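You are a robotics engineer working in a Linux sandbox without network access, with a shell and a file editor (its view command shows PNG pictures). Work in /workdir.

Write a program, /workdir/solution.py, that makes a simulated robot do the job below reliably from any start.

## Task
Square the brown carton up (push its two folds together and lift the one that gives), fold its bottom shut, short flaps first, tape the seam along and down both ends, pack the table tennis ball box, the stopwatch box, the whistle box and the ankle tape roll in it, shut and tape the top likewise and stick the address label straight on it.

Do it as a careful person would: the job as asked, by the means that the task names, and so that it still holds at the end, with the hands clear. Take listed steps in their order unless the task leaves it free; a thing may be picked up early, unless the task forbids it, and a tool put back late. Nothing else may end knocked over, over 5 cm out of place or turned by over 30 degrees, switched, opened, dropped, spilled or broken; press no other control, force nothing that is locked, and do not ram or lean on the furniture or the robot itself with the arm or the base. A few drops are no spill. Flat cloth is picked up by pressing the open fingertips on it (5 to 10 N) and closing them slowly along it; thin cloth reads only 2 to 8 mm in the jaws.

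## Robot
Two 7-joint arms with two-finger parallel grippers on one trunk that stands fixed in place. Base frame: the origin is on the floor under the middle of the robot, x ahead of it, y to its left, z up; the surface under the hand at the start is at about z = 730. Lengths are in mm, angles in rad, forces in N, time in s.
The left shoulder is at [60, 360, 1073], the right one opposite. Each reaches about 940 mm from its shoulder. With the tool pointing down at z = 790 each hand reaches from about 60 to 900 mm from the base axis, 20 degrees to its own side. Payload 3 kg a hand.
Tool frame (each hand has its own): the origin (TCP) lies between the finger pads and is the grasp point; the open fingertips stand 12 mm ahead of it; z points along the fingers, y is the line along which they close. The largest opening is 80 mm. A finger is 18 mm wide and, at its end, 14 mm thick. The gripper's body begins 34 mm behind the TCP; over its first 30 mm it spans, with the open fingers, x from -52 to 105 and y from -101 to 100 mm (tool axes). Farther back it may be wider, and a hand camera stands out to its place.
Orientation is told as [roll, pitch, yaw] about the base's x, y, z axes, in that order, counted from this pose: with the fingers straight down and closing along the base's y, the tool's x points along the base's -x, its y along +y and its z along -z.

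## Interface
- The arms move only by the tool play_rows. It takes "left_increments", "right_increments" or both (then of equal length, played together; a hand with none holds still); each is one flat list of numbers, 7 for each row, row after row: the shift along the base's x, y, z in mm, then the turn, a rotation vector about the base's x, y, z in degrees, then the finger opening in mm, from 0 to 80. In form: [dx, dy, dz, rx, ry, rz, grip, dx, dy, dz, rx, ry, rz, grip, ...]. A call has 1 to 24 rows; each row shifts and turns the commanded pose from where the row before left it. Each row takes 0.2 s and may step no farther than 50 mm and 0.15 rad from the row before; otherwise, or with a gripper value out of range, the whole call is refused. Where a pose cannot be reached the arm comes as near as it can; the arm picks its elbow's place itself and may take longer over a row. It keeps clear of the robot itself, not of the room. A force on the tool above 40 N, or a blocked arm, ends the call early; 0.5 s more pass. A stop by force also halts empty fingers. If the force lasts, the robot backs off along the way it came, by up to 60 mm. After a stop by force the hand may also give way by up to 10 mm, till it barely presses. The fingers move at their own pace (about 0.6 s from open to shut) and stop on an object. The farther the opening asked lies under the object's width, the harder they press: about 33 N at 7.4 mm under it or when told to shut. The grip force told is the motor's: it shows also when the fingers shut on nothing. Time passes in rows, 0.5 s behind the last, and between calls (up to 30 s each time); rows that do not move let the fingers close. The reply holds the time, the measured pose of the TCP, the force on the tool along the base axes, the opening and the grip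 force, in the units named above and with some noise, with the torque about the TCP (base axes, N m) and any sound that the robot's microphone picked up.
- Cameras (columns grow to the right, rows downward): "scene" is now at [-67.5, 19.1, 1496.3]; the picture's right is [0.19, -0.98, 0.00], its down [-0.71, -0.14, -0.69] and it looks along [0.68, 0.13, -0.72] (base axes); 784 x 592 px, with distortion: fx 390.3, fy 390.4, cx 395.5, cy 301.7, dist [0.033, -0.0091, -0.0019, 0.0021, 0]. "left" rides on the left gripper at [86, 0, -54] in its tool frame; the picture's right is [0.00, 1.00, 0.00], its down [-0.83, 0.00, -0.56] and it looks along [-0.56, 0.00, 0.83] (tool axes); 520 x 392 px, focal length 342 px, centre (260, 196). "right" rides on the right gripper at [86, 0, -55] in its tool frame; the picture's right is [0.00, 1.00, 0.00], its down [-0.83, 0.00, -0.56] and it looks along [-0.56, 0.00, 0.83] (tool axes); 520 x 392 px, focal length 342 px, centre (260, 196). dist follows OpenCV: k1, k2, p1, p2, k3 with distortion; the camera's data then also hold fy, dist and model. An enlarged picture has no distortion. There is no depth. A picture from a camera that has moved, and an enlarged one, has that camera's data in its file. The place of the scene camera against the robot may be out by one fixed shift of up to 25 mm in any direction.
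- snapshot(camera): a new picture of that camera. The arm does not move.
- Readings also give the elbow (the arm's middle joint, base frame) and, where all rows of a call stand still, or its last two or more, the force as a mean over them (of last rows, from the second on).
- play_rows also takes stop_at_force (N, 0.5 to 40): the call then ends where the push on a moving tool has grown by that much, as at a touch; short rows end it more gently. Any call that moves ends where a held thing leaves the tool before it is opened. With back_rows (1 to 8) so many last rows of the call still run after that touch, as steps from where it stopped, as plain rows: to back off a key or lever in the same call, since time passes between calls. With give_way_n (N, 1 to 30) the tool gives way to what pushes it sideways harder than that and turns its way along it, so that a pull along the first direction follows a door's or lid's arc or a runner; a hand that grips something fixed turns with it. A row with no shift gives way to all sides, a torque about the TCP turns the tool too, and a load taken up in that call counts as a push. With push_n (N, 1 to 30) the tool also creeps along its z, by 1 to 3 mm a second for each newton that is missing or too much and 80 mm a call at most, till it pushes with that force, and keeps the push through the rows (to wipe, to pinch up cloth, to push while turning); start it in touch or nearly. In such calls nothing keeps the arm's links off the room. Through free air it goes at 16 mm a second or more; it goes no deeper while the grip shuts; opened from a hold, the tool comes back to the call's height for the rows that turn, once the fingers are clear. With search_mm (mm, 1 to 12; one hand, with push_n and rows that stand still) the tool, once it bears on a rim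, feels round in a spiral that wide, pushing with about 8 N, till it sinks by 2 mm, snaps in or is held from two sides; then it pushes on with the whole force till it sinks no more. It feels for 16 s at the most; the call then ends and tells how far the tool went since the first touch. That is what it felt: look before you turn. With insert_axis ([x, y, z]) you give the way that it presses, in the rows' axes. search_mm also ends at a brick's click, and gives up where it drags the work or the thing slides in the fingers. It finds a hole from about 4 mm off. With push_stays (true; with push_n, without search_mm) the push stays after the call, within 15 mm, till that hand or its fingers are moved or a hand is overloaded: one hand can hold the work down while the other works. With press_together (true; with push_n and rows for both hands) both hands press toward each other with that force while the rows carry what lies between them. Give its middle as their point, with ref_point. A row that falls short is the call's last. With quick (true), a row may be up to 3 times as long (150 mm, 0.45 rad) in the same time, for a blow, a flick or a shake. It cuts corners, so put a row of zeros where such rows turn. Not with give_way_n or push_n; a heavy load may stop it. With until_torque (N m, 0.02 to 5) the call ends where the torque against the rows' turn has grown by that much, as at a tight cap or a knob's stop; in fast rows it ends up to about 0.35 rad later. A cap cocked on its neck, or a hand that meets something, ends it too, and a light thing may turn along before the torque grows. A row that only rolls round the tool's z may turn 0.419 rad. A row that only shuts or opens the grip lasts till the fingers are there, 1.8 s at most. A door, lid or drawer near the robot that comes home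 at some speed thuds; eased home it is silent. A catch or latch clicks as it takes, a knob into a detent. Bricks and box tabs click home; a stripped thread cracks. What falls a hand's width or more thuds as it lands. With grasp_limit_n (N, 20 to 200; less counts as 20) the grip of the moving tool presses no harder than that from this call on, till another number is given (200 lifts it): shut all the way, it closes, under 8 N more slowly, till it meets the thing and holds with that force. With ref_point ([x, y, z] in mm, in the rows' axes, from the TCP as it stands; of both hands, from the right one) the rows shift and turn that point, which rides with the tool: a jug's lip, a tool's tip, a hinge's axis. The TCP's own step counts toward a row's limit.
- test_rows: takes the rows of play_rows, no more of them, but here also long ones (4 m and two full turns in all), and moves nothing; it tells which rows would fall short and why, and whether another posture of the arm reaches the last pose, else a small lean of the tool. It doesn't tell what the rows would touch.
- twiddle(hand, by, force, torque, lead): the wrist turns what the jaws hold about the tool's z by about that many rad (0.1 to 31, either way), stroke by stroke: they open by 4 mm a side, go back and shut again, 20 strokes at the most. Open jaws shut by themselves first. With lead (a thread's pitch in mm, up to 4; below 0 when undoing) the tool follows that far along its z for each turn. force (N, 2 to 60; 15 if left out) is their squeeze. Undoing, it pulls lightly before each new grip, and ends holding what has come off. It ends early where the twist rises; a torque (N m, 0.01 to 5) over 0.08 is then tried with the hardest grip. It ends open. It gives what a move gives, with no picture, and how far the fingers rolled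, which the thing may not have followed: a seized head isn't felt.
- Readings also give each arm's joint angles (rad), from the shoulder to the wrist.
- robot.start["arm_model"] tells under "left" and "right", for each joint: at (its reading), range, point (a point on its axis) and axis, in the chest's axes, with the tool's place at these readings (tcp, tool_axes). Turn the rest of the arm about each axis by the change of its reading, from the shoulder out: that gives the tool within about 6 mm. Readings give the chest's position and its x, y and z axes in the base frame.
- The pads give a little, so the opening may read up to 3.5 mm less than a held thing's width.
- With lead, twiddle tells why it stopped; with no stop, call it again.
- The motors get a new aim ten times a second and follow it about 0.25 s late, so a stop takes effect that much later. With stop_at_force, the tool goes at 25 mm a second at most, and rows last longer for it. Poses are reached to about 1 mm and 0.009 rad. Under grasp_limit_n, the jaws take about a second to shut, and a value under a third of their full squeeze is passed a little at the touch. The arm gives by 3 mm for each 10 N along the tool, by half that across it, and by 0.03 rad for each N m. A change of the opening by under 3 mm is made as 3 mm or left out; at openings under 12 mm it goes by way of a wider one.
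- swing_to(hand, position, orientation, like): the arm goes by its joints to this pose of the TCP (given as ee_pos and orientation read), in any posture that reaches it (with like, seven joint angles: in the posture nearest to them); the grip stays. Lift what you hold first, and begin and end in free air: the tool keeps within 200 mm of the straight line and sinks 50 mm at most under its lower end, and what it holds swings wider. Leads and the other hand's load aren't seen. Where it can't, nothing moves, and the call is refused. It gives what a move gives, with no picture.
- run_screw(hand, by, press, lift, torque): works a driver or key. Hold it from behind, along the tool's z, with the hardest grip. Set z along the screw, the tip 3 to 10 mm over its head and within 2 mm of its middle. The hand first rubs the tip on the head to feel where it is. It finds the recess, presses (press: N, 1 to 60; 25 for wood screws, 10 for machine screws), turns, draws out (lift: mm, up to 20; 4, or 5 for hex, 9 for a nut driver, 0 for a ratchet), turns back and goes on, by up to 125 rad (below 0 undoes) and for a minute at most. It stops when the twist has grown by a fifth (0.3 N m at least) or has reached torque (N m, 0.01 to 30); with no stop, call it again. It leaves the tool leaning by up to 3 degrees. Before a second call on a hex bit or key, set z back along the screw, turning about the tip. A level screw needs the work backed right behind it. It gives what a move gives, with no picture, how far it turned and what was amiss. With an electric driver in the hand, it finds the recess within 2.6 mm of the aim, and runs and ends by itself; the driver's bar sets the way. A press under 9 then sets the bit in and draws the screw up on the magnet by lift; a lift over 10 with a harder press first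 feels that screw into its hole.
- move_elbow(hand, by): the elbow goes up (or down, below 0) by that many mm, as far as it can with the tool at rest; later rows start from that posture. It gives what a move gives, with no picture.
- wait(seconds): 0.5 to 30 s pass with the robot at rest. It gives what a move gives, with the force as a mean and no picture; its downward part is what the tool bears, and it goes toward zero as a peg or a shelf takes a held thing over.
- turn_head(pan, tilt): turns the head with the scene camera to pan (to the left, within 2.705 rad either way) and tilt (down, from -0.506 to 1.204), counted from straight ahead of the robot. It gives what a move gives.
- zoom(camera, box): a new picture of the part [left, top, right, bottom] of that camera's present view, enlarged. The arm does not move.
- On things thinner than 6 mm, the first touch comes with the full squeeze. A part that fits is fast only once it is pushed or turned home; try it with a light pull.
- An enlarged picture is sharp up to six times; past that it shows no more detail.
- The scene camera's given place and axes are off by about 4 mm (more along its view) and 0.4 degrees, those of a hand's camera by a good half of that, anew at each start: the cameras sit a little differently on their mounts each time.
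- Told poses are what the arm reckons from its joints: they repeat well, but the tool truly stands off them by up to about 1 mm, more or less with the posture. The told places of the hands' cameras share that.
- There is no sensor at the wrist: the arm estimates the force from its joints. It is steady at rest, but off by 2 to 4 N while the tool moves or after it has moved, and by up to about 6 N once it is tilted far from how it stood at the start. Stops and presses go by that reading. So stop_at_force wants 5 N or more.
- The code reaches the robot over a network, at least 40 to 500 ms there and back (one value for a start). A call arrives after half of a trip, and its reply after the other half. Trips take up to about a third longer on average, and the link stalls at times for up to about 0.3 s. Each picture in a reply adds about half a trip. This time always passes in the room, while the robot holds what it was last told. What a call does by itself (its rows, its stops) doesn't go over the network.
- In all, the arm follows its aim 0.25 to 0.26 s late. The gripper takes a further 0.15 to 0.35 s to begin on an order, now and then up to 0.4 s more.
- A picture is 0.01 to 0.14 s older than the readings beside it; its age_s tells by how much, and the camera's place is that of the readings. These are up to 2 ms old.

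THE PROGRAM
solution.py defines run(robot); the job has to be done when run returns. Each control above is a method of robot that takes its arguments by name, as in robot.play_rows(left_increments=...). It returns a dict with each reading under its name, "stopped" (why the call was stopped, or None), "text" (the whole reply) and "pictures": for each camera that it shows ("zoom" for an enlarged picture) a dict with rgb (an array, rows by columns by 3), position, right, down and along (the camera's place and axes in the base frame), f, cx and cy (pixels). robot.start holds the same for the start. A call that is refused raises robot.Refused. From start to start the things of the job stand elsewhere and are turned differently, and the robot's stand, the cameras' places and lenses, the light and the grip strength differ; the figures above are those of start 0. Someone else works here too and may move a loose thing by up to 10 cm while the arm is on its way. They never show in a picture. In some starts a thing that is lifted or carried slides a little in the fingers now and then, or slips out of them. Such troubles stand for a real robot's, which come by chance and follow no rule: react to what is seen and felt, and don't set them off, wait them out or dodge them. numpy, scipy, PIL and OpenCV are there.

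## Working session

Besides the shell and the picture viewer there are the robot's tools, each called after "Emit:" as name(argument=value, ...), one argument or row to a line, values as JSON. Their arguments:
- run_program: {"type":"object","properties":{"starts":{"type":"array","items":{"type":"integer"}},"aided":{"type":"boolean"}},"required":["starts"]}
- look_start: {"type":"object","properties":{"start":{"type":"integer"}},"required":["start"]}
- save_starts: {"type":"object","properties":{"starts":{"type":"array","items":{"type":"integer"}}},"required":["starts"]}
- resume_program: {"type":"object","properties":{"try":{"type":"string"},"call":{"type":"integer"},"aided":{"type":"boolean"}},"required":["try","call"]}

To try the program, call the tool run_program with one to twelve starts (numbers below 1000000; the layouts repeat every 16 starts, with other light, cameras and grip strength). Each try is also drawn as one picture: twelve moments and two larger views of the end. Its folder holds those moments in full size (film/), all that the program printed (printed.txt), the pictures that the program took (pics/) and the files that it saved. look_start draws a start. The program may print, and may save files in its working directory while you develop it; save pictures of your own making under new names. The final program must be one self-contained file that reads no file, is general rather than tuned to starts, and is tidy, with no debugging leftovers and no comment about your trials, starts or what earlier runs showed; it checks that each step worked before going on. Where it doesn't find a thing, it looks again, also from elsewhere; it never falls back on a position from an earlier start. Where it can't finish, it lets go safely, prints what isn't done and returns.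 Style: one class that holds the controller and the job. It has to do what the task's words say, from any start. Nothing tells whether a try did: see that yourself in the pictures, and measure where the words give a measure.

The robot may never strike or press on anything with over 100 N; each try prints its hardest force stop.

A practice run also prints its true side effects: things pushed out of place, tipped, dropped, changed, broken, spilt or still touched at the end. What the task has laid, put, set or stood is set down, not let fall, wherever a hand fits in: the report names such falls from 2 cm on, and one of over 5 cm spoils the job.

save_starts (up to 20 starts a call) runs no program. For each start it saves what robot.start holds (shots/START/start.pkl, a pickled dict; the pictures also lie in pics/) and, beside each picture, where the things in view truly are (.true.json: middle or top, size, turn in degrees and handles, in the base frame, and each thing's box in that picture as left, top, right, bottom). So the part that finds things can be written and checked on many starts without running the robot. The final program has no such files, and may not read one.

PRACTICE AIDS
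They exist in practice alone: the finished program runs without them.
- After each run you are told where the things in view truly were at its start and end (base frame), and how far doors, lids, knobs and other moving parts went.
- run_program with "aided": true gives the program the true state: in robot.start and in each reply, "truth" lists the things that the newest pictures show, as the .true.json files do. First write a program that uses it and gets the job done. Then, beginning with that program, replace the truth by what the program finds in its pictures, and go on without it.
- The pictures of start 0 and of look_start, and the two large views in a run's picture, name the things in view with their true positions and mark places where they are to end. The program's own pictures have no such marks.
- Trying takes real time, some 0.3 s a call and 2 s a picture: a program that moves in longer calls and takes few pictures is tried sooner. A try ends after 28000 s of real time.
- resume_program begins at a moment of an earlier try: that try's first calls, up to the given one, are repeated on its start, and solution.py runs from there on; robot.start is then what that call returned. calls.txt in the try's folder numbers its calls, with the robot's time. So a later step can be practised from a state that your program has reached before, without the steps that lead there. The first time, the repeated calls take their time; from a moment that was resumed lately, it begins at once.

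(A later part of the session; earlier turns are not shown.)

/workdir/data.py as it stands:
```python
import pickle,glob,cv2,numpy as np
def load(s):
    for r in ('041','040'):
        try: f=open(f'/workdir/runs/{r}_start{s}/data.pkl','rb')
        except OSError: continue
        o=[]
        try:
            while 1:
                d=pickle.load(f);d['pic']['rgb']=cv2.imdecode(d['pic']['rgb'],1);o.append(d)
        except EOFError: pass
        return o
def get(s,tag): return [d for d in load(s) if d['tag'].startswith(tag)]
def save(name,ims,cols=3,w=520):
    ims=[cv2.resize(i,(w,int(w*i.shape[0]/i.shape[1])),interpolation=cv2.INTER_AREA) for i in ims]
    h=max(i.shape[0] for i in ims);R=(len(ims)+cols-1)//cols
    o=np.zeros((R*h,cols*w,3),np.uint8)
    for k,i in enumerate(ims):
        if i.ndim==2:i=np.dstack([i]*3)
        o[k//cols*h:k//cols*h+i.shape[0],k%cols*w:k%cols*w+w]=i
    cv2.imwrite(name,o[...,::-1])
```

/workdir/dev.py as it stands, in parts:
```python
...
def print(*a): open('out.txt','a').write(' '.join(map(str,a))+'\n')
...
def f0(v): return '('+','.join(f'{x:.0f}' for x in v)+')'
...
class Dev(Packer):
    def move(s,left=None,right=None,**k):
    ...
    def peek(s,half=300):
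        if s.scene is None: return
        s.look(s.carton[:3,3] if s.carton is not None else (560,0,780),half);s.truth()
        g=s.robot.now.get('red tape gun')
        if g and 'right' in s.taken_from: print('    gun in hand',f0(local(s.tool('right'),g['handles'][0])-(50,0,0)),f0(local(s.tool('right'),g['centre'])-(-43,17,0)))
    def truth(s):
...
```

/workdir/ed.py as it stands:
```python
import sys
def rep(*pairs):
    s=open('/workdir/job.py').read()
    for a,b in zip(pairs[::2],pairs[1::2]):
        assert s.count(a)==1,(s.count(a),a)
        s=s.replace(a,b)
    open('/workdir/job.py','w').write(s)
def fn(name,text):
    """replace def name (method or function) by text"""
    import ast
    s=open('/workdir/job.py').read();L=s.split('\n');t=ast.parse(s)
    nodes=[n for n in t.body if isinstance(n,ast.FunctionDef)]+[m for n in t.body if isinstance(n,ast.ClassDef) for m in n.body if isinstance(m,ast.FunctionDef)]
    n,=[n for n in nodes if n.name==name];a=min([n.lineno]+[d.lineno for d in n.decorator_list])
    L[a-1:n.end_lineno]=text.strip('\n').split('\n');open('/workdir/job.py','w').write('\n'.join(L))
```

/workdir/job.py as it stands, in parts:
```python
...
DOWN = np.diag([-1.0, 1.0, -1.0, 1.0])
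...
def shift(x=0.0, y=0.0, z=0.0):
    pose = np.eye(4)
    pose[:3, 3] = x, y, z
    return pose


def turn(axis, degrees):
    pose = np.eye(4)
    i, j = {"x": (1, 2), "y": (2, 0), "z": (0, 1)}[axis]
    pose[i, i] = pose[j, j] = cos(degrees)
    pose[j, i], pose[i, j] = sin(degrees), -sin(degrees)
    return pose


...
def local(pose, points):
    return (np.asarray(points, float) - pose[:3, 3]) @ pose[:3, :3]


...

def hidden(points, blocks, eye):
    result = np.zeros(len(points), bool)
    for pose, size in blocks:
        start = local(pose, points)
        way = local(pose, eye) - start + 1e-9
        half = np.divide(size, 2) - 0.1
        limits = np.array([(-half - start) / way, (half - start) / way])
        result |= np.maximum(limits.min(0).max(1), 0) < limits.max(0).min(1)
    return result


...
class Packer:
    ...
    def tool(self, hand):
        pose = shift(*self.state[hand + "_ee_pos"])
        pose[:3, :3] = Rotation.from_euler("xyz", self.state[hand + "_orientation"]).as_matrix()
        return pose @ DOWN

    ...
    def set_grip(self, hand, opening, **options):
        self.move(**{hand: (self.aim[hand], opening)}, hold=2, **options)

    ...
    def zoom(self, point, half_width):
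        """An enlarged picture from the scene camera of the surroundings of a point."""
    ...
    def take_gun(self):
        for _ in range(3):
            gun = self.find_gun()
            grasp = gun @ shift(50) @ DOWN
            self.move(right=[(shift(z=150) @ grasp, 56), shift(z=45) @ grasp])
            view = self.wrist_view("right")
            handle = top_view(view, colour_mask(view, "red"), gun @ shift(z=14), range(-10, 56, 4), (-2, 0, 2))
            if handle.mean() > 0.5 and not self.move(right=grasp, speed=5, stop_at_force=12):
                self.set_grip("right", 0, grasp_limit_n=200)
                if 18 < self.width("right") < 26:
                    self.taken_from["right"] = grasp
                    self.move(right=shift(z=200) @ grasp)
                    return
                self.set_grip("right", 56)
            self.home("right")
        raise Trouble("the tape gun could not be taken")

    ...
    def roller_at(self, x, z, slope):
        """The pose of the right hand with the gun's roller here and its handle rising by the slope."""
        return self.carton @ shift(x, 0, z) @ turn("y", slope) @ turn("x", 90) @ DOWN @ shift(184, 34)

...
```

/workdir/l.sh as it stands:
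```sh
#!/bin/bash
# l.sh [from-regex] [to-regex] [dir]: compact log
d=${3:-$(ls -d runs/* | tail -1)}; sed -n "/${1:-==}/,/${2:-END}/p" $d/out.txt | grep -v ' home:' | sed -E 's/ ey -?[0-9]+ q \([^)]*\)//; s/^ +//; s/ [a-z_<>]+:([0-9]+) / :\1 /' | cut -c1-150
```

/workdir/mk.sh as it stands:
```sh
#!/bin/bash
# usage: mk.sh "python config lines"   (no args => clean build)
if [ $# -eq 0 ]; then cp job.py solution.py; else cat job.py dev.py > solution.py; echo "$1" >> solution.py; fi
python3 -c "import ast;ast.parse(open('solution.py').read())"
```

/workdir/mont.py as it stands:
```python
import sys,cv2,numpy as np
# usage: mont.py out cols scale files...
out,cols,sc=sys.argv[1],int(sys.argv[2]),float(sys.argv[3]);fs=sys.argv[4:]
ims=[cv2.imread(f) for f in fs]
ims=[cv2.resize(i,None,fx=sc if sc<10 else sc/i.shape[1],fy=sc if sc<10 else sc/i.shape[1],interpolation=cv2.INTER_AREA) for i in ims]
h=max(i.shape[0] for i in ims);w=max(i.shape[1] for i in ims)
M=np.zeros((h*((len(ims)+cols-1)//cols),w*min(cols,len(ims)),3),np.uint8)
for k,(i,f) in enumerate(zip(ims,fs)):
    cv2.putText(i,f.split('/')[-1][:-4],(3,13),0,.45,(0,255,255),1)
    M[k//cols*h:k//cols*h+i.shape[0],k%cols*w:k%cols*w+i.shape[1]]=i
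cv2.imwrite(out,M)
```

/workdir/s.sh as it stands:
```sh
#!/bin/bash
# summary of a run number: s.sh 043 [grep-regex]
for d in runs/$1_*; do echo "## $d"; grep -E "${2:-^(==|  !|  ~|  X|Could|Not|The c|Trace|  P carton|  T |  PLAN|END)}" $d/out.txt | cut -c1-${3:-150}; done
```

View /workdir/v/m.png

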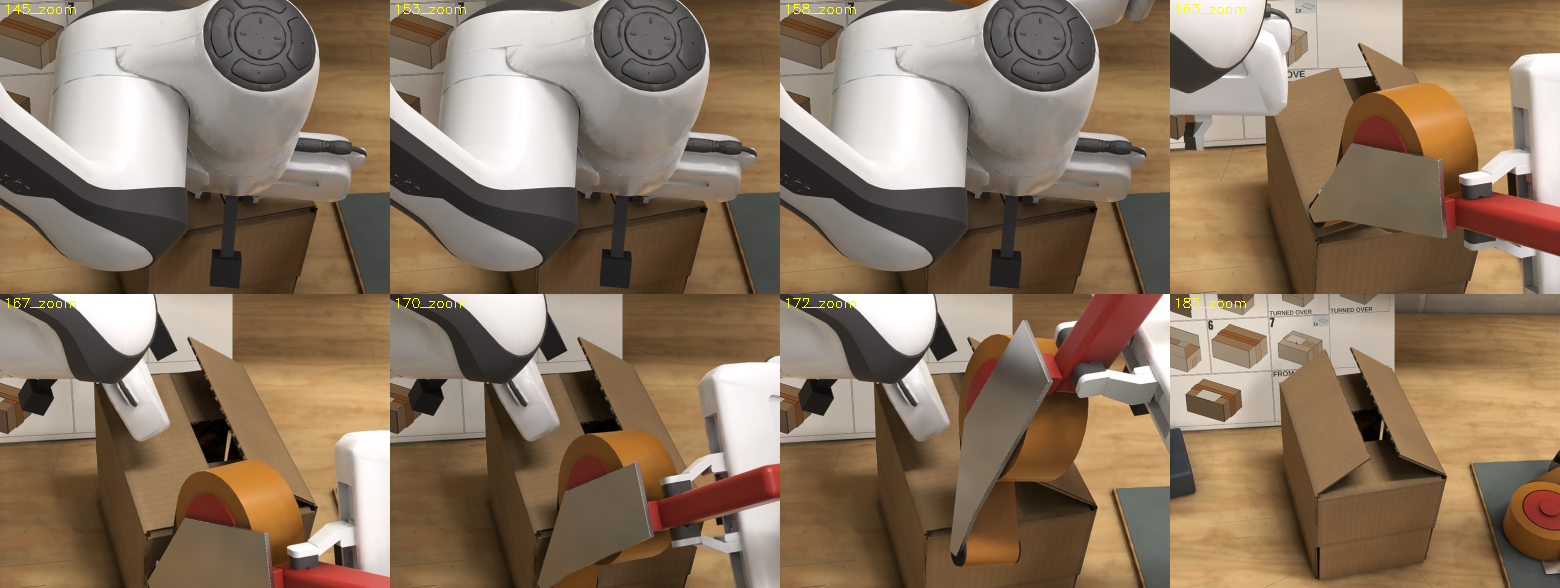

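```bash
cd /workdir && ./mk.sh "
def main(d):
    s=d;s.robot.turn_head(pan=0.0, tilt=0.85);s.home();s.scene=s.robot.snapshot(camera='scene')['pictures']['scene']
    def pk(tag):
        s.look(apply(s.tool('right'),(-60,0,0)),220);g=s.robot.now.get('red tape gun');T=s.tool('right')
        h,c=local(T,g['handles'][0]),local(T,g['centre']);a=np.degrees(np.arctan2(c[2]-h[2],h[0]-c[0]))
        print('G',tag,f0(h),f0(c),f'ang {a:.0f}','ff',s.state['right_finger_force'],s.state['right_torque'])
    for u in (50,58):
        s.look((600,-340,770),400);g=s.robot.now['red tape gun'];gun=placed(*g['handles'][0][:2],769,g['yaw']);grasp=gun@shift(u)@DOWN
        s.move(right=[(shift(z=150)@grasp,56),shift(z=30)@grasp]);s.move(right=grasp,speed=6);s.set_grip('right',0,grasp_limit_n=200);pk('shut');s.taken_from['right']=grasp
        s.move(right=shift(z=60)@grasp,speed=40 if u==50 else 10);pk('lift')
        s.move(right=shift(z=200)@grasp);pk('lift2')
        s.carton=placed(580,-20,908,15);w=s.roller_at(160,40,80)
        s.move(right=shift(-50,-235,0)@w);pk('wait');s.move(right=w);pk('w')
        s.move(right=shift(-50,-235,0)@w);s.put_back('right');s.home()
"
```

```text
(no output)
```

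Emit:
run_program(
  starts=[20,16,18,22],
  aided=true,
)

```text
start 20: the program ran to its end; ended at 67 s after 48 calls; force stops 0; side effects: none; picture: runs/047_start20/film.png
truly, at the start (base frame, mm): table tennis ball box middle [324.0, 408.0, 761.0], turned 85.0 degrees; brown carton inside top [365.0, 136.0, 813.0], turned -94.0 degrees; stopwatch box middle [408.0, 445.0, 755.0], turned 85.0 degrees; whistle box middle [393.0, 336.0, 754.0], turned 85.0 degrees; ankle tape roll middle [469.0, 359.0, 759.0], turned 85.0 degrees; address label middle [589.0, 260.0, 805.0], turned -70.0 degrees; gear board middle [399.0, 401.0, 735.0], turned 85.0 degrees; yellow plug middle [563.0, 514.0, 737.0], turned 90.0 degrees; blue plug middle [563.0, 486.0, 737.0], turned 90.0 degrees; yellow plug middle [563.0, 546.0, 737.0], turned 90.0 degrees; red plug middle [563.0, 574.0, 737.0], turned 90.0 degrees; blue plug middle [563.0, 454.0, 737.0], turned 90.0 degrees; red plug middle [563.0, 606.0, 737.0], turned 90.0 degrees; brown carton left top flap middle [499.0, 158.0, 738.0], turned to 0.0 degrees (shut 90.0, open 0.0); brown carton front top flap middle [501.0, 127.0, 732.0], turned to 0.0 degrees (shut 90.0, open 0.0); brown carton back top flap middle [491.0, -32.0, 741.0], turned to 0.0 degrees (shut 90.0, open 0.0)
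truly, at the end (base frame, mm): table tennis ball box middle [324.0, 408.0, 761.0], turned 85.0 degrees; brown carton inside top [365.0, 136.0, 813.0], turned -94.0 degrees; stopwatch box middle [408.0, 445.0, 755.0], turned 85.0 degrees; whistle box middle [393.0, 336.0, 754.0], turned 85.0 degrees; ankle tape roll middle [469.0, 359.0, 759.0], turned 85.0 degrees; address label middle [589.0, 260.0, 805.0], turned -70.0 degrees; red tape gun middle [472.0, -337.0, 769.0], turned 4.0 degrees; tape gun board middle [481.0, -342.0, 735.0], turned -86.0 degrees; gear board middle [399.0, 401.0, 735.0], turned 85.0 degrees; label feeder middle [613.0, 269.0, 767.0], turned -70.0 degrees; brown carton left wall middle [412.0, 163.0, 738.0], turned to 2.0 degrees (shut 90.0, open 0.0); blue plug middle [563.0, 454.0, 737.0], turned 90.0 degrees; brown carton left top flap middle [499.0, 158.0, 738.0], turned to 0.0 degrees (shut 90.0, open 0.0); blue plug middle [563.0, 486.0, 737.0], turned 90.0 degrees; brown carton left bottom flap middle [324.0, 168.0, 738.0], turned to 0.0 degrees (shut 90.0, open 0.0); brown carton front top flap middle [501.0, 127.0, 732.0], turned to 0.0 degrees (shut 90.0, open 0.0)
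truly, parts that move: brown carton left top flap turns from 90 (shut) to 0 (open) degrees: 0 at the start, 0 to 0 on the way, 0 at the end; brown carton front top flap turns from 90 (shut) to 0 (open) degrees: 0 at the start, 0 to 0 on the way, 0 at the end; brown carton back top flap turns from 90 (shut) to 0 (open) degrees: 0 at the start, 0 to 0 on the way, 0 at the end; brown carton left wall turns from 90 (shut) to 0 (open) degrees: 2 at the start, 2 to 2 on the way, 2 at the end; brown carton back wall turns from 90 (shut) to 0 (open) degrees: 178 at the start, 178 to 178 on the way, 178 at the end; brown carton left bottom flap turns from 90 (shut) to 0 (open) degrees: 0 at the start, 0 to 0 on the way, 0 at the end; brown carton front bottom flap turns from 90 (shut) to 0 (open) degrees: 0 at the start, 0 to 0 on the way, 0 at the end; brown carton back bottom flap turns from 90 (shut) to 0 (open) degrees: 0 at the start, 0 to 0 on the way, 0 at the end

start 16: the program ran to its end; ended at 80 s after 48 calls; force stops 0; side effects: none; picture: runs/047_start16/film.png
truly, at the start (base frame, mm): table tennis ball box middle [531.0, 422.0, 761.0], turned 3.0 degrees; brown carton inside top [525.0, 24.0, 813.0], turned -92.0 degrees; stopwatch box middle [580.0, 345.0, 755.0], turned 3.0 degrees; whistle box middle [470.0, 344.0, 754.0], turned 3.0 degrees; ankle tape roll middle [504.0, 272.0, 759.0], turned 3.0 degrees; address label middle [732.0, 255.0, 805.0], turned -88.0 degrees; brown carton back bottom flap middle [473.0, -134.0, 741.0], turned to 0.0 degrees (shut 90.0, open 0.0); brown carton back wall middle [564.0, -137.0, 741.0], turned to 178.0 degrees (shut 90.0, open 0.0); brown carton front bottom flap middle [478.0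, 26.0, 732.0], turned to 0.0 degrees (shut 90.0, open 0.0); brown carton right bottom flap middle [476.0, -165.0, 735.0], turned to -0.0 degrees (shut 90.0, open 0.0); brown carton left bottom flap middle [483.0, 56.0, 738.0], turned to 0.0 degrees (shut 90.0, open 0.0); gear board middle [535.0, 347.0, 735.0], turned 3.0 degrees; brown carton left wall middle [570.0, 53.0, 738.0], turned to 2.0 degrees (shut 90.0, open 0.0); brown carton back top flap middle [655.0, -140.0, 741.0], turned to 0.0 degrees (shut 90.0, open 0.0); brown carton front top flap middle [661.0, 20.0, 732.0], turned to 0.0 degrees (shut 90.0, open 0.0); brown carton left top flap middle [658.0, 50.0, 738.0], turned to 0.0 degrees (shut 90.0, open 0.0)
truly, at the end (base frame, mm): table tennis ball box middle [531.0, 422.0, 761.0], turned 3.0 degrees; brown carton inside top [525.0, 24.0, 813.0], turned -92.0 degrees; stopwatch box middle [580.0, 345.0, 755.0], turned 3.0 degrees; whistle box middle [470.0, 344.0, 754.0], turned 3.0 degrees; ankle tape roll middle [504.0, 272.0, 759.0], turned 3.0 degrees; address label middle [732.0, 255.0, 805.0], turned -88.0 degrees; gear board middle [535.0, 347.0, 735.0], turned 3.0 degrees; red tape gun middle [606.0, -351.0, 769.0], turned 3.0 degrees; tape gun board middle [614.0, -357.0, 735.0], turned -87.0 degrees; brown carton right bottom flap middle [476.0, -165.0, 735.0], turned to -0.0 degrees (shut 90.0, open 0.0); brown carton back bottom flap middle [473.0, -134.0, 741.0], turned to 0.0 degrees (shut 90.0, open 0.0); brown carton right wall middle [563.0, -168.0, 735.0], turned to 2.0 degrees (shut 90.0, open 0.0); brown carton back wall middle [564.0, -137.0, 741.0], turned to 178.0 degrees (shut 90.0, open 0.0); brown carton right top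 flap middle [651.0, -170.0, 735.0], turned to -0.0 degrees (shut 90.0, open 0.0); brown carton left bottom flap middle [483.0, 56.0, 738.0], turned to 0.0 degrees (shut 90.0, open 0.0); brown carton back top flap middle [655.0, -140.0, 741.0], turned to 0.0 degrees (shut 90.0, open 0.0)
truly, parts that move: brown carton back bottom flap turns from 90 (shut) to 0 (open) degrees: 0 at the start, 0 to 0 on the way, 0 at the end; brown carton back wall turns from 90 (shut) to 0 (open) degrees: 178 at the start, 178 to 178 on the way, 178 at the end; brown carton front bottom flap turns from 90 (shut) to 0 (open) degrees: 0 at the start, 0 to 0 on the way, 0 at the end; brown carton right bottom flap turns from 90 (shut) to 0 (open) degrees: -0 at the start, -0 to -0 on the way, -0 at the end; brown carton left bottom flap turns from 90 (shut) to 0 (open) degrees: 0 at the start, 0 to 0 on the way, 0 at the end; brown carton left wall turns from 90 (shut) to 0 (open) degrees: 2 at the start, 2 to 2 on the way, 2 at the end; brown carton back top flap turns from 90 (shut) to 0 (open) degrees: 0 at the start, 0 to 0 on the way, 0 at the end; brown carton front top flap turns from 90 (shut) to 0 (open) degrees: 0 at the start, 0 to 0 on the way, 0 at the end

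start 18: the program ran to its end; ended at 81 s after 47 calls; force stops 0; side effects: none; picture: runs/047_start18/film.png
truly, at the start (base frame, mm): brown carton middle [566.0, -69.0, 732.0], turned 17.0 degrees; table tennis ball box middle [550.0, 274.0, 761.0], turned -175.0 degrees; brown carton inside top [579.0, -111.0, 813.0], turned 17.0 degrees; stopwatch box middle [498.0, 350.0, 755.0], turned -175.0 degrees; whistle box middle [608.0, 355.0, 754.0], turned -175.0 degrees; ankle tape roll middle [571.0, 426.0, 759.0], turned -175.0 degrees; address label middle [735.0, 213.0, 805.0], turned -68.0 degrees; gear board middle [543.0, 349.0, 735.0], turned -175.0 degrees; brown carton left wall middle [537.0, -78.0, 738.0], turned to 2.0 degrees (shut 90.0, open 0.0); brown carton left bottom flap middle [563.0, -161.0, 738.0], turned to 0.0 degrees (shut 90.0, open 0.0); brown carton front bottom flap middle [593.0, -156.0, 732.0], turned to 0.0 degrees (shut 90.0, open 0.0); brown carton left top flap middle [511.0, 6.0, 738.0], turned to 0.0 degrees (shut 90.0, open 0.0); blue plug middle [713.0, 404.0, 737.0], turned 90.0 degrees; blue plug middle [713.0, 436.0, 737.0], turned 90.0 degrees; brown carton front top flap middle [539.0, 19.0, 732.0], turned to 0.0 degrees (shut 90.0, open 0.0); yellow plug middle [713.0, 464.0, 737.0], turned 90.0 degrees
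truly, at the end (base frame, mm): brown carton middle [566.0, -69.0, 732.0], turned 17.0 degrees; table tennis ball box middle [550.0, 274.0, 761.0], turned -175.0 degrees; brown carton inside top [579.0, -111.0, 813.0], turned 17.0 degrees; stopwatch box middle [498.0, 350.0, 755.0], turned -175.0 degrees; whistle box middle [608.0, 355.0, 754.0], turned -175.0 degrees; ankle tape roll middle [571.0, 426.0, 759.0], turned -175.0 degrees; address label middle [735.0, 213.0, 805.0], turned -68.0 degrees; gear board middle [543.0, 349.0, 735.0], turned -175.0 degrees; red tape gun middle [617.0, -355.0, 769.0], turned -8.0 degrees; tape gun board middle [623.0, -362.0, 735.0], turned -98.0 degrees; brown carton left bottom flap middle [563.0, -161.0, 738.0], turned to 0.0 degrees (shut 90.0, open 0.0); brown carton front bottom flap middle [593.0, -156.0, 732.0], turned to 0.0 degrees (shut 90.0, open 0.0); brown carton left wall middle [537.0, -78.0, 738.0], turned to 2.0 degrees (shut 90.0, open 0.0); blue plug middle [713.0, 404.0, 737.0], turned 90.0 degrees; blue plug middle [713.0, 436.0, 737.0], turned 90.0 degrees
truly, parts that move: brown carton left wall turns from 90 (shut) to 0 (open) degrees: 2 at the start, 2 to 2 on the way, 2 at the end; brown carton left bottom flap turns from 90 (shut) to 0 (open) degrees: 0 at the start, 0 to 0 on the way, 0 at the end; brown carton front bottom flap turns from 90 (shut) to 0 (open) degrees: 0 at the start, 0 to 0 on the way, 0 at the end; brown carton left top flap turns from 90 (shut) to 0 (open) degrees: 0 at the start, 0 to 0 on the way, 0 at the end; brown carton front top flap turns from 90 (shut) to 0 (open) degrees: 0 at the start, 0 to 0 on the way, 0 at the end; brown carton back wall turns from 90 (shut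) to 0 (open) degrees: 178 at the start, 178 to 178 on the way, 178 at the end; brown carton back bottom flap turns from 90 (shut) to 0 (open) degrees: 0 at the start, 0 to 0 on the way, 0 at the end; brown carton back top flap turns from 90 (shut) to 0 (open) degrees: 0 at the start, 0 to 0 on the way, 0 at the end

start 22: the program ran to its end; ended at 68 s after 48 calls; force stops 0; side effects: none; picture: runs/047_start22/film.png
truly, at the start (base frame, mm): brown carton middle [555.0, 57.0, 732.0], turned -71.0 degrees; table tennis ball box middle [627.0, 344.0, 761.0], turned -99.0 degrees; brown carton inside top [512.0, 43.0, 813.0], turned -71.0 degrees; stopwatch box middle [541.0, 312.0, 755.0], turned -99.0 degrees; whistle box middle [563.0, 420.0, 754.0], turned -99.0 degrees; ankle tape roll middle [485.0, 402.0, 759.0], turned -99.0 degrees; address label middle [759.0, 338.0, 805.0], turned -110.0 degrees; brown carton back bottom flap middle [521.0, -124.0, 741.0], turned to 0.0 degrees (shut 90.0, open 0.0); brown carton front bottom flap middle [468.0, 27.0, 732.0], turned to 0.0 degrees (shut 90.0, open 0.0); gear board middle [553.0, 356.0, 735.0], turned -99.0 degrees; brown carton back wall middle [607.0, -94.0, 741.0], turned to 178.0 degrees (shut 90.0, open 0.0); brown carton left bottom flap middle [462.0, 57.0, 738.0], turned to 0.0 degrees (shut 90.0, open 0.0); brown carton left wall middle [545.0, 86.0, 738.0], turned to 2.0 degrees (shut 90.0, open 0.0); brown carton back top flap middle [694.0, -64.0, 741.0], turned to 0.0 degrees (shut 90.0, open 0.0); blue plug middle [713.0, 504.0, 737.0], turned 90.0 degrees; blue plug middle [713.0, 536.0, 737.0], turned 90.0 degrees
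truly, at the end (base frame, mm): table tennis ball box middle [627.0, 344.0, 761.0], turned -99.0 degrees; brown carton inside top [512.0, 43.0, 813.0], turned -71.0 degrees; stopwatch box middle [541.0, 312.0, 755.0], turned -99.0 degrees; whistle box middle [563.0, 420.0, 754.0], turned -99.0 degrees; ankle tape roll middle [485.0, 402.0, 759.0], turned -99.0 degrees; address label middle [759.0, 338.0, 805.0], turned -110.0 degrees; gear board middle [553.0, 356.0, 735.0], turned -99.0 degrees; red tape gun middle [614.0, -327.0, 769.0], turned 6.0 degrees; tape gun board middle [622.0, -332.0, 735.0], turned -84.0 degrees; brown carton back bottom flap middle [521.0, -124.0, 741.0], turned to 0.0 degrees (shut 90.0, open 0.0); brown carton left wall middle [545.0, 86.0, 738.0], turned to 2.0 degrees (shut 90.0, open 0.0); brown carton left bottom flap middle [462.0, 57.0, 738.0], turned to 0.0 degrees (shut 90.0, open 0.0); brown carton left top flap middle [627.0, 114.0, 738.0], turned to 0.0 degrees (shut 90.0, open 0.0); brown carton back wall middle [607.0, -94.0, 741.0], turned to 178.0 degrees (shut 90.0, open 0.0)
truly, parts that move: brown carton back bottom flap turns from 90 (shut) to 0 (open) degrees: 0 at the start, 0 to 0 on the way, 0 at the end; brown carton front bottom flap turns from 90 (shut) to 0 (open) degrees: 0 at the start, 0 to 0 on the way, 0 at the end; brown carton back wall turns from 90 (shut) to 0 (open) degrees: 178 at the start, 178 to 178 on the way, 178 at the end; brown carton left bottom flap turns from 90 (shut) to 0 (open) degrees: 0 at the start, 0 to 0 on the way, 0 at the end; brown carton left wall turns from 90 (shut) to 0 (open) degrees: 2 at the start, 2 to 2 on the way, 2 at the end; brown carton back top flap turns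 from 90 (shut) to 0 (open) degrees: 0 at the start, 0 to 0 on the way, 0 at the end; brown carton front top flap turns from 90 (shut) to 0 (open) degrees: 0 at the start, 0 to 0 on the way, 0 at the end; brown carton left top flap turns from 90 (shut) to 0 (open) degrees: 0 at the start, 0 to 0 on the way, 0 at the end
```

```bash
cd /workdir && ./s.sh 047 '^(G|  !|Trace|[A-Z][a-z]+Error|Trouble)' 100
```

```text
## runs/047_start16
G shut (50,-1,0) (-43,17,-1) ang -1 ff 37.2 [-0.01, 0.15, 0.17]
G lift (50,-0,0) (-44,17,0) ang 0 ff 36.7 [-0.17, 0.52, -0.04]
G lift2 (50,0,-1) (-43,18,-1) ang -0 ff 36.9 [-0.21, 0.63, -0.02]
G wait (50,-0,0) (-43,16,-0) ang -0 ff 37.2 [-0.37, 0.0, 0.33]
G w (50,-0,1) (-44,18,1) ang -0 ff 37.5 [-0.2, -0.17, 0.4]
G shut (58,0,-0) (-35,18,-0) ang 0 ff 37.0 [0.09, -0.08, 0.22]
G lift (58,0,1) (-36,18,0) ang -0 ff 36.9 [-0.33, 0.57, -0.03]
G lift2 (58,-0,-0) (-35,18,-0) ang -0 ff 37.1 [-0.01, 0.38, 0.05]
G wait (59,0,1) (-35,17,0) ang -1 ff 36.9 [-0.35, -0.11, 0.5]
G w (58,0,1) (-35,18,1) ang 0 ff 36.6 [-0.33, -0.02, 0.45]
## runs/047_start18
G shut (50,-0,-1) (-43,17,-1) ang -0 ff 29.8 [-0.2, 0.15, 0.09]
G lift (51,1,-1) (-43,17,-1) ang 0 ff 30.0 [-0.02, 0.39, -0.04]
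G lift2 (51,-0,-1) (-43,17,-1) ang 0 ff 30.3 [-0.17, 0.25, 0.11]
G wait (51,1,-2) (-42,18,-1) ang 1 ff 29.7 [-0.39, 0.17, -0.19]
G w (52,0,-1) (-42,18,-1) ang 0 ff 30.1 [-0.5, 0.1, -0.27]
G shut (58,0,1) (-36,16,-1) ang -1 ff 29.7 [-0.29, -0.19, -0.04]
G lift (58,0,-1) (-35,17,-0) ang 0 ff 29.9 [0.06, 0.2, -0.01]
G lift2 (58,0,-1) (-36,17,-1) ang -0 ff 29.7 [-0.1, 0.17, 0.1]
G wait (60,1,-1) (-35,18,-2) ang -0 ff 29.8 [-0.34, 0.17, -0.08]
G w (58,1,-1) (-35,18,-1) ang 0 ff 29.9 [-0.46, 0.12, -0.13]
## runs/047_start20
G shut (50,0,-1) (-43,17,-1) ang -0 ff 21.0 [0.23, -0.02, 0.03]
G lift (47,0,-16) (-42,17,13) ang 18 ff 21.4 [0.03, 0.12, 0.03]
G lift2 (47,0,-15) (-42,18,14) ang 18 ff 21.2 [0.21, 0.13, 0.03]
G wait (46,0,-15) (-43,17,13) ang 18 ff 21.0 [0.45, -0.12, 0.51]
G w (46,0,-15) (-43,17,13) ang 18 ff 20.6 [0.53, -0.16, 0.49]
  ! c23 stopped in row 6 (right hand): changed by as much as was asked; cp now lies on the row's lin
G shut (58,0,-1) (-36,17,-1) ang 0 ff 21.0 [0.23, 0.36, 0.09]
G lift (58,1,-1) (-36,18,-1) ang 0 ff 21.2 [-0.18, 0.21, 0.0]
G lift2 (55,-0,-18) (-35,18,12) ang 18 ff 20.8 [0.02, 0.2, -0.06]
G wait (54,0,-18) (-35,17,12) ang 18 ff 21.0 [0.44, -0.18, 0.34]
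G w (53,0,-17) (-36,17,12) ang 19 ff 21.0 [0.34, -0.29, 0.29]
  ! c44 stopped in row 6 (right hand): changed by as much as was asked; cp now lies on the row's lin
## runs/047_start22
G shut (50,-0,1) (-44,17,-1) ang -1 ff 32.3 [-0.3, -0.17, -0.18]
G lift (49,-0,1) (-44,18,-0) ang -1 ff 32.0 [-0.23, 0.32, -0.23]
G lift2 (50,1,0) (-43,17,0) ang -0 ff 32.0 [-0.11, 0.3, -0.2]
G wait (50,-1,0) (-44,18,-0) ang -0 ff 32.5 [-0.01, 0.54, -0.02]
G w (50,-0,1) (-44,18,0) ang -0 ff 32.3 [-0.05, 0.41, -0.01]
G shut (58,0,-1) (-36,18,-1) ang 0 ff 31.5 [-0.19, -0.02, 0.08]
G lift (58,0,-1) (-36,18,-0) ang 0 ff 31.8 [-0.02, 0.33, -0.2]
G lift2 (57,0,-1) (-36,18,-0) ang 0 ff 31.7 [-0.17, 0.38, -0.16]
G wait (58,-0,-0) (-36,17,1) ang 1 ff 32.3 [-0.06, 0.44, -0.12]
G w (58,0,1) (-36,18,1) ang 0 ff 32.6 [-0.19, 0.53, -0.1]
```

```bash
cd /workdir && python3 - <<'E'
from data import *
for s in range(16,32):
    D=load(s);print(s,max(d['state']['left_finger_force'] for d in D),max(d['state']['right_finger_force'] for d in D),end=' | ')
E
./mk.sh "
def main(d):
    s=d;s.robot.turn_head(pan=0.0, tilt=0.85);s.home();s.scene=s.robot.snapshot(camera='scene')['pictures']['scene']
    def pk(tag):
        s.robot.snapshot(camera='right');s.look(apply(s.tool('right'),(-40,0,0)),200);g=s.robot.now.get('red tape gun');T=s.tool('right')
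        h,c=local(T,g['handles'][0]),local(T,g['centre']);a=np.degrees(np.arctan2(c[2]-h[2],h[0]-c[0]))
        print('G',tag,f0(h),f0(c),f'ang {a:.0f}',s.state['right_force'],s.width('right'))
    for u,p,dz in ((56,17,0),(56,12,-8),(56,0,-12)):
        s.look((600,-340,770),400);g=s.robot.now['red tape gun'];gun=placed(*g['handles'][0][:2],769,g['yaw']);grasp=gun@shift(u,0,dz)@turn('y',-p)@DOWN
        s.move(right=[(shift(z=150)@grasp,44),shift(z=30)@grasp]);s.move(right=grasp,speed=4,stop_at_force=8);s.set_grip('right',0,grasp_limit_n=200);pk('shut');s.taken_from['right']=grasp
        s.move(right=shift(z=200)@grasp);pk('lift2')
        s.carton=placed(580,-20,908,15);w=s.roller_at(160,40,80)
        s.move(right=shift(-150,-235,0)@w);pk('wait')
        s.put_back('right');s.home()
"
```

```text
16 18.3 0.1 | 17 20.1 0.2 | 18 17.7 0.1 | 19 17.6 0.1 | 20 21.3 0.2 | 21 20.3 0.1 | 22 19.2 0.2 | 23 18.1 0.2 | 24 16.4 0.1 | 25 19.5 0.2 | 26 17.8 0.2 | 27 18.4 0.1 | 28 0.2 0.1 | 29 19.3 0.1 | 30 20.2 0.2 | 31 18.9 0.2 | 
```

Emit:
run_program(
  starts=[20],
  aided=true,
)

```text
start 20: the program ran to its end; ended at 88 s after 63 calls; force stops 0; side effects: none; picture: runs/048_start20/film.png
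truly, at the start (base frame, mm): table tennis ball box middle [324.0, 408.0, 761.0], turned 85.0 degrees; brown carton inside top [365.0, 136.0, 813.0], turned -94.0 degrees; stopwatch box middle [408.0, 445.0, 755.0], turned 85.0 degrees; whistle box middle [393.0, 336.0, 754.0], turned 85.0 degrees; ankle tape roll middle [469.0, 359.0, 759.0], turned 85.0 degrees; address label middle [589.0, 260.0, 805.0], turned -70.0 degrees; gear board middle [399.0, 401.0, 735.0], turned 85.0 degrees; yellow plug middle [563.0, 514.0, 737.0], turned 90.0 degrees; blue plug middle [563.0, 486.0, 737.0], turned 90.0 degrees; yellow plug middle [563.0, 546.0, 737.0], turned 90.0 degrees; red plug middle [563.0, 574.0, 737.0], turned 90.0 degrees; blue plug middle [563.0, 454.0, 737.0], turned 90.0 degrees; red plug middle [563.0, 606.0, 737.0], turned 90.0 degrees; brown carton left top flap middle [499.0, 158.0, 738.0], turned to 0.0 degrees (shut 90.0, open 0.0); brown carton front top flap middle [501.0, 127.0, 732.0], turned to 0.0 degrees (shut 90.0, open 0.0); brown carton back top flap middle [491.0, -32.0, 741.0], turned to 0.0 degrees (shut 90.0, open 0.0)
truly, at the end (base frame, mm): table tennis ball box middle [324.0, 408.0, 761.0], turned 85.0 degrees; brown carton inside top [365.0, 136.0, 813.0], turned -94.0 degrees; stopwatch box middle [408.0, 445.0, 755.0], turned 85.0 degrees; whistle box middle [393.0, 336.0, 754.0], turned 85.0 degrees; ankle tape roll middle [469.0, 359.0, 759.0], turned 85.0 degrees; address label middle [589.0, 260.0, 805.0], turned -70.0 degrees; red tape gun middle [471.0, -337.0, 769.0], turned 4.0 degrees; tape gun board middle [478.0, -341.0, 735.0], turned -86.0 degrees; gear board middle [399.0, 401.0, 735.0], turned 85.0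 degrees; label feeder middle [613.0, 269.0, 767.0], turned -70.0 degrees; brown carton left wall middle [412.0, 163.0, 738.0], turned to 2.0 degrees (shut 90.0, open 0.0); blue plug middle [563.0, 454.0, 737.0], turned 90.0 degrees; brown carton left top flap middle [499.0, 158.0, 738.0], turned to 0.0 degrees (shut 90.0, open 0.0); blue plug middle [563.0, 486.0, 737.0], turned 90.0 degrees; brown carton left bottom flap middle [324.0, 168.0, 738.0], turned to 0.0 degrees (shut 90.0, open 0.0); brown carton front top flap middle [501.0, 127.0, 732.0], turned to 0.0 degrees (shut 90.0, open 0.0)
truly, parts that move: brown carton left top flap turns from 90 (shut) to 0 (open) degrees: 0 at the start, 0 to 0 on the way, 0 at the end; brown carton front top flap turns from 90 (shut) to 0 (open) degrees: 0 at the start, 0 to 0 on the way, 0 at the end; brown carton back top flap turns from 90 (shut) to 0 (open) degrees: 0 at the start, 0 to 0 on the way, 0 at the end; brown carton left wall turns from 90 (shut) to 0 (open) degrees: 2 at the start, 2 to 2 on the way, 2 at the end; brown carton back wall turns from 90 (shut) to 0 (open) degrees: 178 at the start, 178 to 178 on the way, 178 at the end; brown carton left bottom flap turns from 90 (shut) to 0 (open) degrees: 0 at the start, 0 to 0 on the way, 0 at the end; brown carton front bottom flap turns from 90 (shut) to 0 (open) degrees: 0 at the start, 0 to 0 on the way, 0 at the end; brown carton back bottom flap turns from 90 (shut) to 0 (open) degrees: 0 at the start, 0 to 0 on the way, 0 at the end
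```

```bash
cd /workdir && ./s.sh 048 '^(G|  !|Trace|[A-Z][a-z]+Error|Trouble)' 100; d=$(ls -d runs/* | tail -1); python3 - <<'E'
import glob,os
d=sorted(glob.glob('runs/*'))[-1];z=sorted(glob.glob(d+'/pics/*zoom.png'));r=sorted(glob.glob(d+'/pics/*right.png'))
os.system('python3 mont.py v/m.png 3 480 '+' '.join([z[3],z[7],z[11]]+[[x for x in r if x<z[i]][-1] for i in (3,7,11)]))
E
```

```text
## runs/048_start20
G shut (54,-0,-18) (-36,17,9) ang 17 [0.8, -1.4, 2.5] 22.0
G lift2 (54,0,-19) (-35,18,10) ang 18 [1.0, -1.4, -4.7] 22.0
G wait (54,1,-18) (-35,18,10) ang 18 [1.4, -1.1, -8.1] 22.0
G shut (53,-0,-20) (-38,17,-2) ang 11 [1.9, 1.1, 1.6] 22.0
G lift2 (53,-0,-21) (-38,17,0) ang 13 [0.6, -0.7, -5.5] 22.0
G wait (52,0,-22) (-39,17,-0) ang 13 [0.2, -2.8, -9.0] 22.0
G shut (56,0,-13) (-37,17,-13) ang 0 [0.6, -3.1, 0.1] 22.0
G lift2 (53,-0,-23) (-38,17,-4) ang 12 [-1.6, -0.6, -4.3] 22.0
G wait (53,-0,-23) (-39,17,-5) ang 12 [0.7, -2.6, -7.4] 22.0
```

View /workdir/v/m.png

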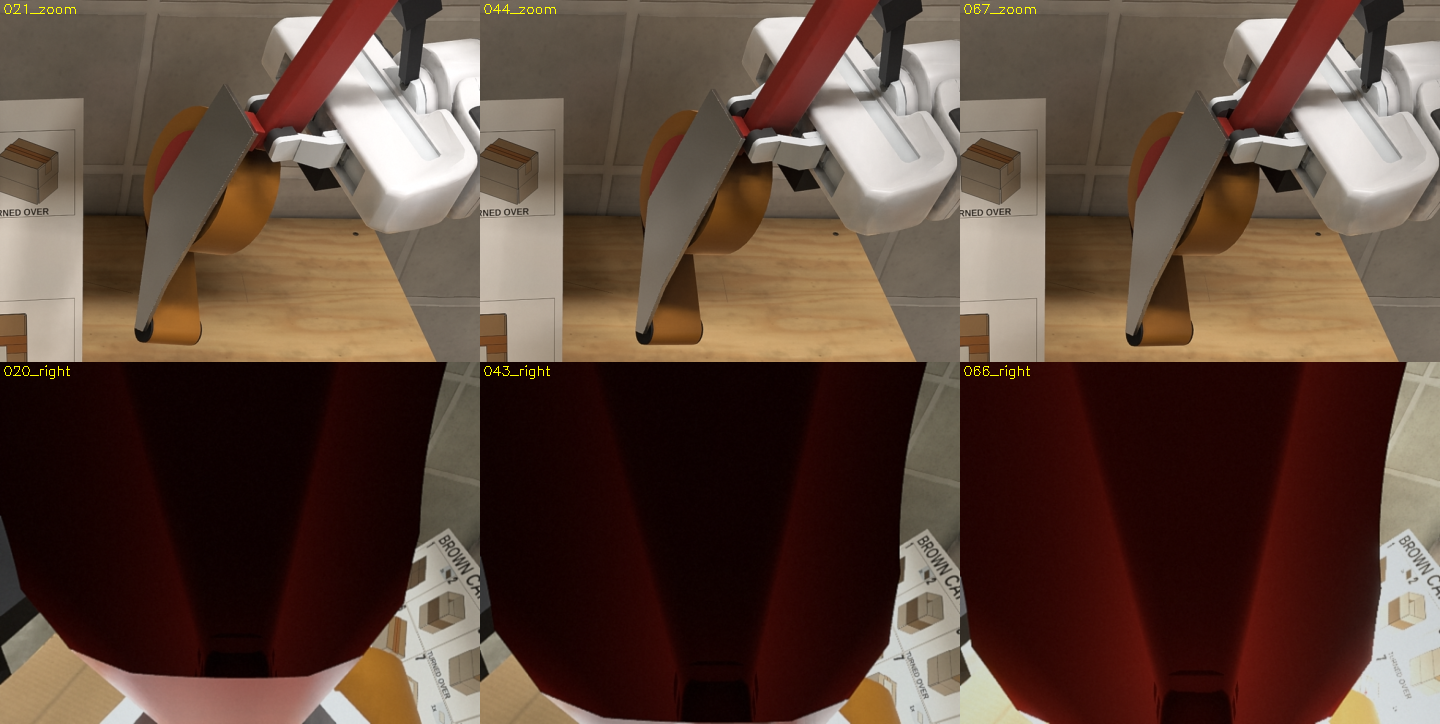

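```bash
cd /workdir && python3 - <<'E'
from ed import *
rep('''            grasp = gun @ shift(50) @ DOWN
            self.move(right=[(shift(z=150) @ grasp, 56), shift(z=45) @ grasp])
''','''            grasp = gun_grasp(gun)
            self.move(right=[(shift(z=150) @ grasp, 46), shift(z=55) @ grasp])
''','range(-10, 56, 4)','range(0, 56, 4)','self.set_grip("right", 56)','self.set_grip("right", 46)',
'''        return self.carton @ shift(x, 0, z) @ turn("y", slope) @ turn("x", 90) @ DOWN @ shift(184, 34)''',
'''        return gun_grasp(self.carton @ shift(x, 0, z) @ turn("y", slope) @ turn("x", 90) @ shift(-234, 34))''',
'''def hidden(points''','''def gun_grasp(pose):
    """The hand on the tape gun, leaning back so far that the handle's end bears on it and the gun cannot droop."""
    return pose @ shift(55) @ turn("y", -17) @ DOWN


def hidden(points''')
s=open('dev.py').read()
s=s.replace("""print('    gun in hand',f0(local(s.tool('right'),g['handles'][0])-(50,0,0)),f0(local(s.tool('right'),g['centre'])-(-43,17,0)))""","""G=s.tool('right')@np.linalg.inv(gun_grasp(np.eye(4)));print('  G gun in hand',f0(local(G,g['handles'][0])),f0(local(G,g['centre'])-(93,17,0)),'ff',s.state['right_finger_force'])""")
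open('dev.py','w').write(s)
E
./mk.sh "
UNTIL='set the carton straight for its top';FAILS=0
_roll=Dev.roll
def roll(s,path,speed=8):
    if path[0][0]==121:
        for p in [(125,-42,85),(120,-42,85),(120,-32,85),(120,-20,85),(120,0,85),(117,9,83),(108,15,80),(70,15,80),(40,15,80)]: _roll(s,[p])
    else: _roll(s,path,speed)
    s.peek(200)
Dev.roll=roll
"
```

```text
(no output)
```

Emit:
resume_program(
  try="044_start20",
  call=103,
  aided=true,
)

```text
start 20: the program ran to its end; ended at 259 s after 41 calls; force stops 0; side effects: none; picture: runs/049_start20/film.png
truly, at the start (base frame, mm): table tennis ball box middle [324.0, 408.0, 761.0], turned 85.0 degrees; brown carton inside top [365.0, 136.0, 813.0], turned -94.0 degrees; stopwatch box middle [408.0, 445.0, 755.0], turned 85.0 degrees; whistle box middle [393.0, 336.0, 754.0], turned 85.0 degrees; ankle tape roll middle [469.0, 359.0, 759.0], turned 85.0 degrees; address label middle [589.0, 260.0, 805.0], turned -70.0 degrees; gear board middle [399.0, 401.0, 735.0], turned 85.0 degrees; yellow plug middle [563.0, 514.0, 737.0], turned 90.0 degrees; blue plug middle [563.0, 486.0, 737.0], turned 90.0 degrees; yellow plug middle [563.0, 546.0, 737.0], turned 90.0 degrees; red plug middle [563.0, 574.0, 737.0], turned 90.0 degrees; blue plug middle [563.0, 454.0, 737.0], turned 90.0 degrees; red plug middle [563.0, 606.0, 737.0], turned 90.0 degrees; brown carton left top flap middle [499.0, 158.0, 738.0], turned to 0.0 degrees (shut 90.0, open 0.0); brown carton front top flap middle [501.0, 127.0, 732.0], turned to 0.0 degrees (shut 90.0, open 0.0); brown carton back top flap middle [491.0, -32.0, 741.0], turned to 0.0 degrees (shut 90.0, open 0.0)
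truly, at the end (base frame, mm): brown carton middle [552.0, 23.0, 861.0], turned -162.0 degrees; table tennis ball box middle [324.0, 408.0, 761.0], turned 85.0 degrees; brown carton inside top [577.0, -55.0, 906.0], turned -162.0 degrees; stopwatch box middle [408.0, 445.0, 755.0], turned 85.0 degrees; whistle box middle [393.0, 336.0, 754.0], turned 85.0 degrees; ankle tape roll middle [469.0, 359.0, 759.0], turned 85.0 degrees; address label middle [590.0, 275.0, 805.0], turned -79.0 degrees; brown carton right bottom flap middle [510.0, -76.0, 908.0], turned to 90.0 degrees (shut 90.0, open 0.0); red tape gun middle [474.0, -337.0, 769.0], turned 4.0 degrees; brown carton back bottom flap middle [590.0, -94.0, 912.0], turned to 90.3 degrees (shut 90.0, open 0.0); brown carton right wall middle [471.0, -89.0, 861.0], turned to 90.0 degrees (shut 90.0, open 0.0); brown carton back wall middle [603.0, -133.0, 861.0], turned to 90.0 degrees (shut 90.0, open 0.0); tape gun board middle [478.0, -341.0, 735.0], turned -86.0 degrees; gear board middle [399.0, 401.0, 735.0], turned 85.0 degrees; label feeder middle [612.0, 270.0, 767.0], turned -71.0 degrees; brown carton front bottom flap middle [565.0, -16.0, 912.0], turned to 90.3 degrees (shut 90.0, open 0.0)
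truly, parts that move: brown carton left top flap turns from 90 (shut) to 0 (open) degrees: 0 at the start, -0.2 to 0 on the way, -0.2 at the end; brown carton front top flap turns from 90 (shut) to 0 (open) degrees: 0 at the start, 0 to 1.5 on the way, 1 at the end; brown carton back top flap turns from 90 (shut) to 0 (open) degrees: 0 at the start, 0 to 2.1 on the way, 0.5 at the end; brown carton back bottom flap turns from 90 (shut) to 0 (open) degrees: 43.6 at the start, 43.6 to 90.3 on the way, 90.3 at the end; brown carton right bottom flap turns from 90 (shut) to 0 (open) degrees: 86.8 at the start, 86.8 to 90 on the way, 90 at the end; brown carton back wall turns from 90 (shut) to 0 (open) degrees: 90.3 at the start, 89.9 to 90.3 on the way, 90 at the end; brown carton right wall turns from 90 (shut) to 0 (open) degrees: 89.7 at the start, 89.7 to 90.1 on the way, 90 at the end; brown carton front bottom flap turns from 90 (shut) to 0 (open) degrees: 41.3 at the start, 41.3 to 90.3 on the way, 90.3 at the end
```

```bash
cd /workdir && ./l.sh hold_long | grep -v ':5[0-9][0-9] '
```

```text
L :897 c112 (474,-80,993) e (0.1,0.2,-0.6) F (-0,0,1) w 80.2 
L :898 c113 (475,-82,928) e (1.0,-1.1,7.4) F (-1,0,18) w 29.6 
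R :914 c114 (708,-20,1129) e (1.0,0.1,-1.2) F (-1,-1,-8) w 22.0 Tq[0.61, -0.19, 0.1]
R :915 c115 (704,-21,1046) e (0.1,-0.2,-1.2) F (-0,-1,-6) w 22.0 Tq[0.28, -0.08, 0.33]
T (550,-61,908,15) t 90
G gun in hand (-0,1,1) (1,1,1) ff 21.1
R :916 c117 (689,-25,1046) e (0.5,-0.8,-0.9) F (0,-0,-6) w 22.0 Tq[0.44, -0.08, 0.33]
R :916 c118 (685,-26,1046) e (0.9,-0.1,-1.1) F (3,0,-7) w 22.0 Tq[0.6, -0.56, 0.3]
R :916 c119 (685,-26,1057) e (1.0,-0.6,-0.3) F (2,-0,-7) w 22.0 Tq[0.59, -0.63, 0.23]
R :916 c120 (685,-27,1069) e (1.2,-1.2,-0.7) F (3,-0,-7) w 22.0 Tq[0.46, -0.55, 0.47]
R :916 c121 (684,-26,1089) e (0.5,0.1,-0.7) F (3,-0,-6) w 22.0 Tq[0.56, -0.55, 0.24]
R :916 c122 (676,-28,1099) e (1.0,-0.5,-0.2) F (3,-2,-6) w 22.0 Tq[0.66, -0.42, 0.24]
! c123 heard: rip
R :916 c123 (658,-33,1106) e (0.9,-0.5,0.6) F (6,-0,-4) w 22.0 Tq[0.66, -0.68, 0.56]
R :916 c124 (620,-42,1109) e (0.1,-0.4,3.5) F (2,-1,1) w 24.7 Tq[0.71, -0.52, 0.29]
! c125 heard: rip
R :916 c125 (591,-50,1108) e (0.1,-0.7,3.3) F (1,-0,6) w 24.3 Tq[0.51, -0.77, 0.29]
T (550,-61,908,15) t 90
G gun in hand (2,-7,1) (-0,6,0) ff 20.9
L :918 c127 (444,120,1020) e (-0.0,0.3,-0.3) F (-2,-0,-1) w 28.9 
! c128 heard: rip, rip, rip
! c129 heard: rip
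R :919 c129 (331,-118,1056) e (1.0,-1.9,0.1) F (1,-2,-4) w 22.0 Tq[0.47, -0.33, 0.47]
T (549,-59,908,15) t 90
G gun in hand (3,-0,1) (3,1,1) ff 20.8
! c131 heard: rip
L :922 c131 (598,-4,962) e (0.4,0.9,-0.3) F (-1,1,0) w 39.5 
L :923 c132 (598,-5,928) e (0.7,-0.5,8.0) F (-5,-2,17) w 39.5 
! c133 right hand out of reach, approached as far as the arm can: row 4 (row 4: joint 3, 4 at its end (1 is at the shoulder); short by 7.0 mm and 0.0 
R :924 c133 (313,-123,1055) e (0.0,0.0,0.0) F (-5,-3,4) w 22.0 Tq[0.45, -0.57, 0.28]
X :1165 < roll:906 < roll:1254 < tape_seam:924
T (549,-60,908,15) t 90
G gun in hand (3,0,2) (3,1,1) ff 21.4
Could not tape the bottom: a pose is out of reach
! c138 heard: snap
~ c141 red tape gun moved (3,0,0) t 0
STOP
END t258.5 real121
```

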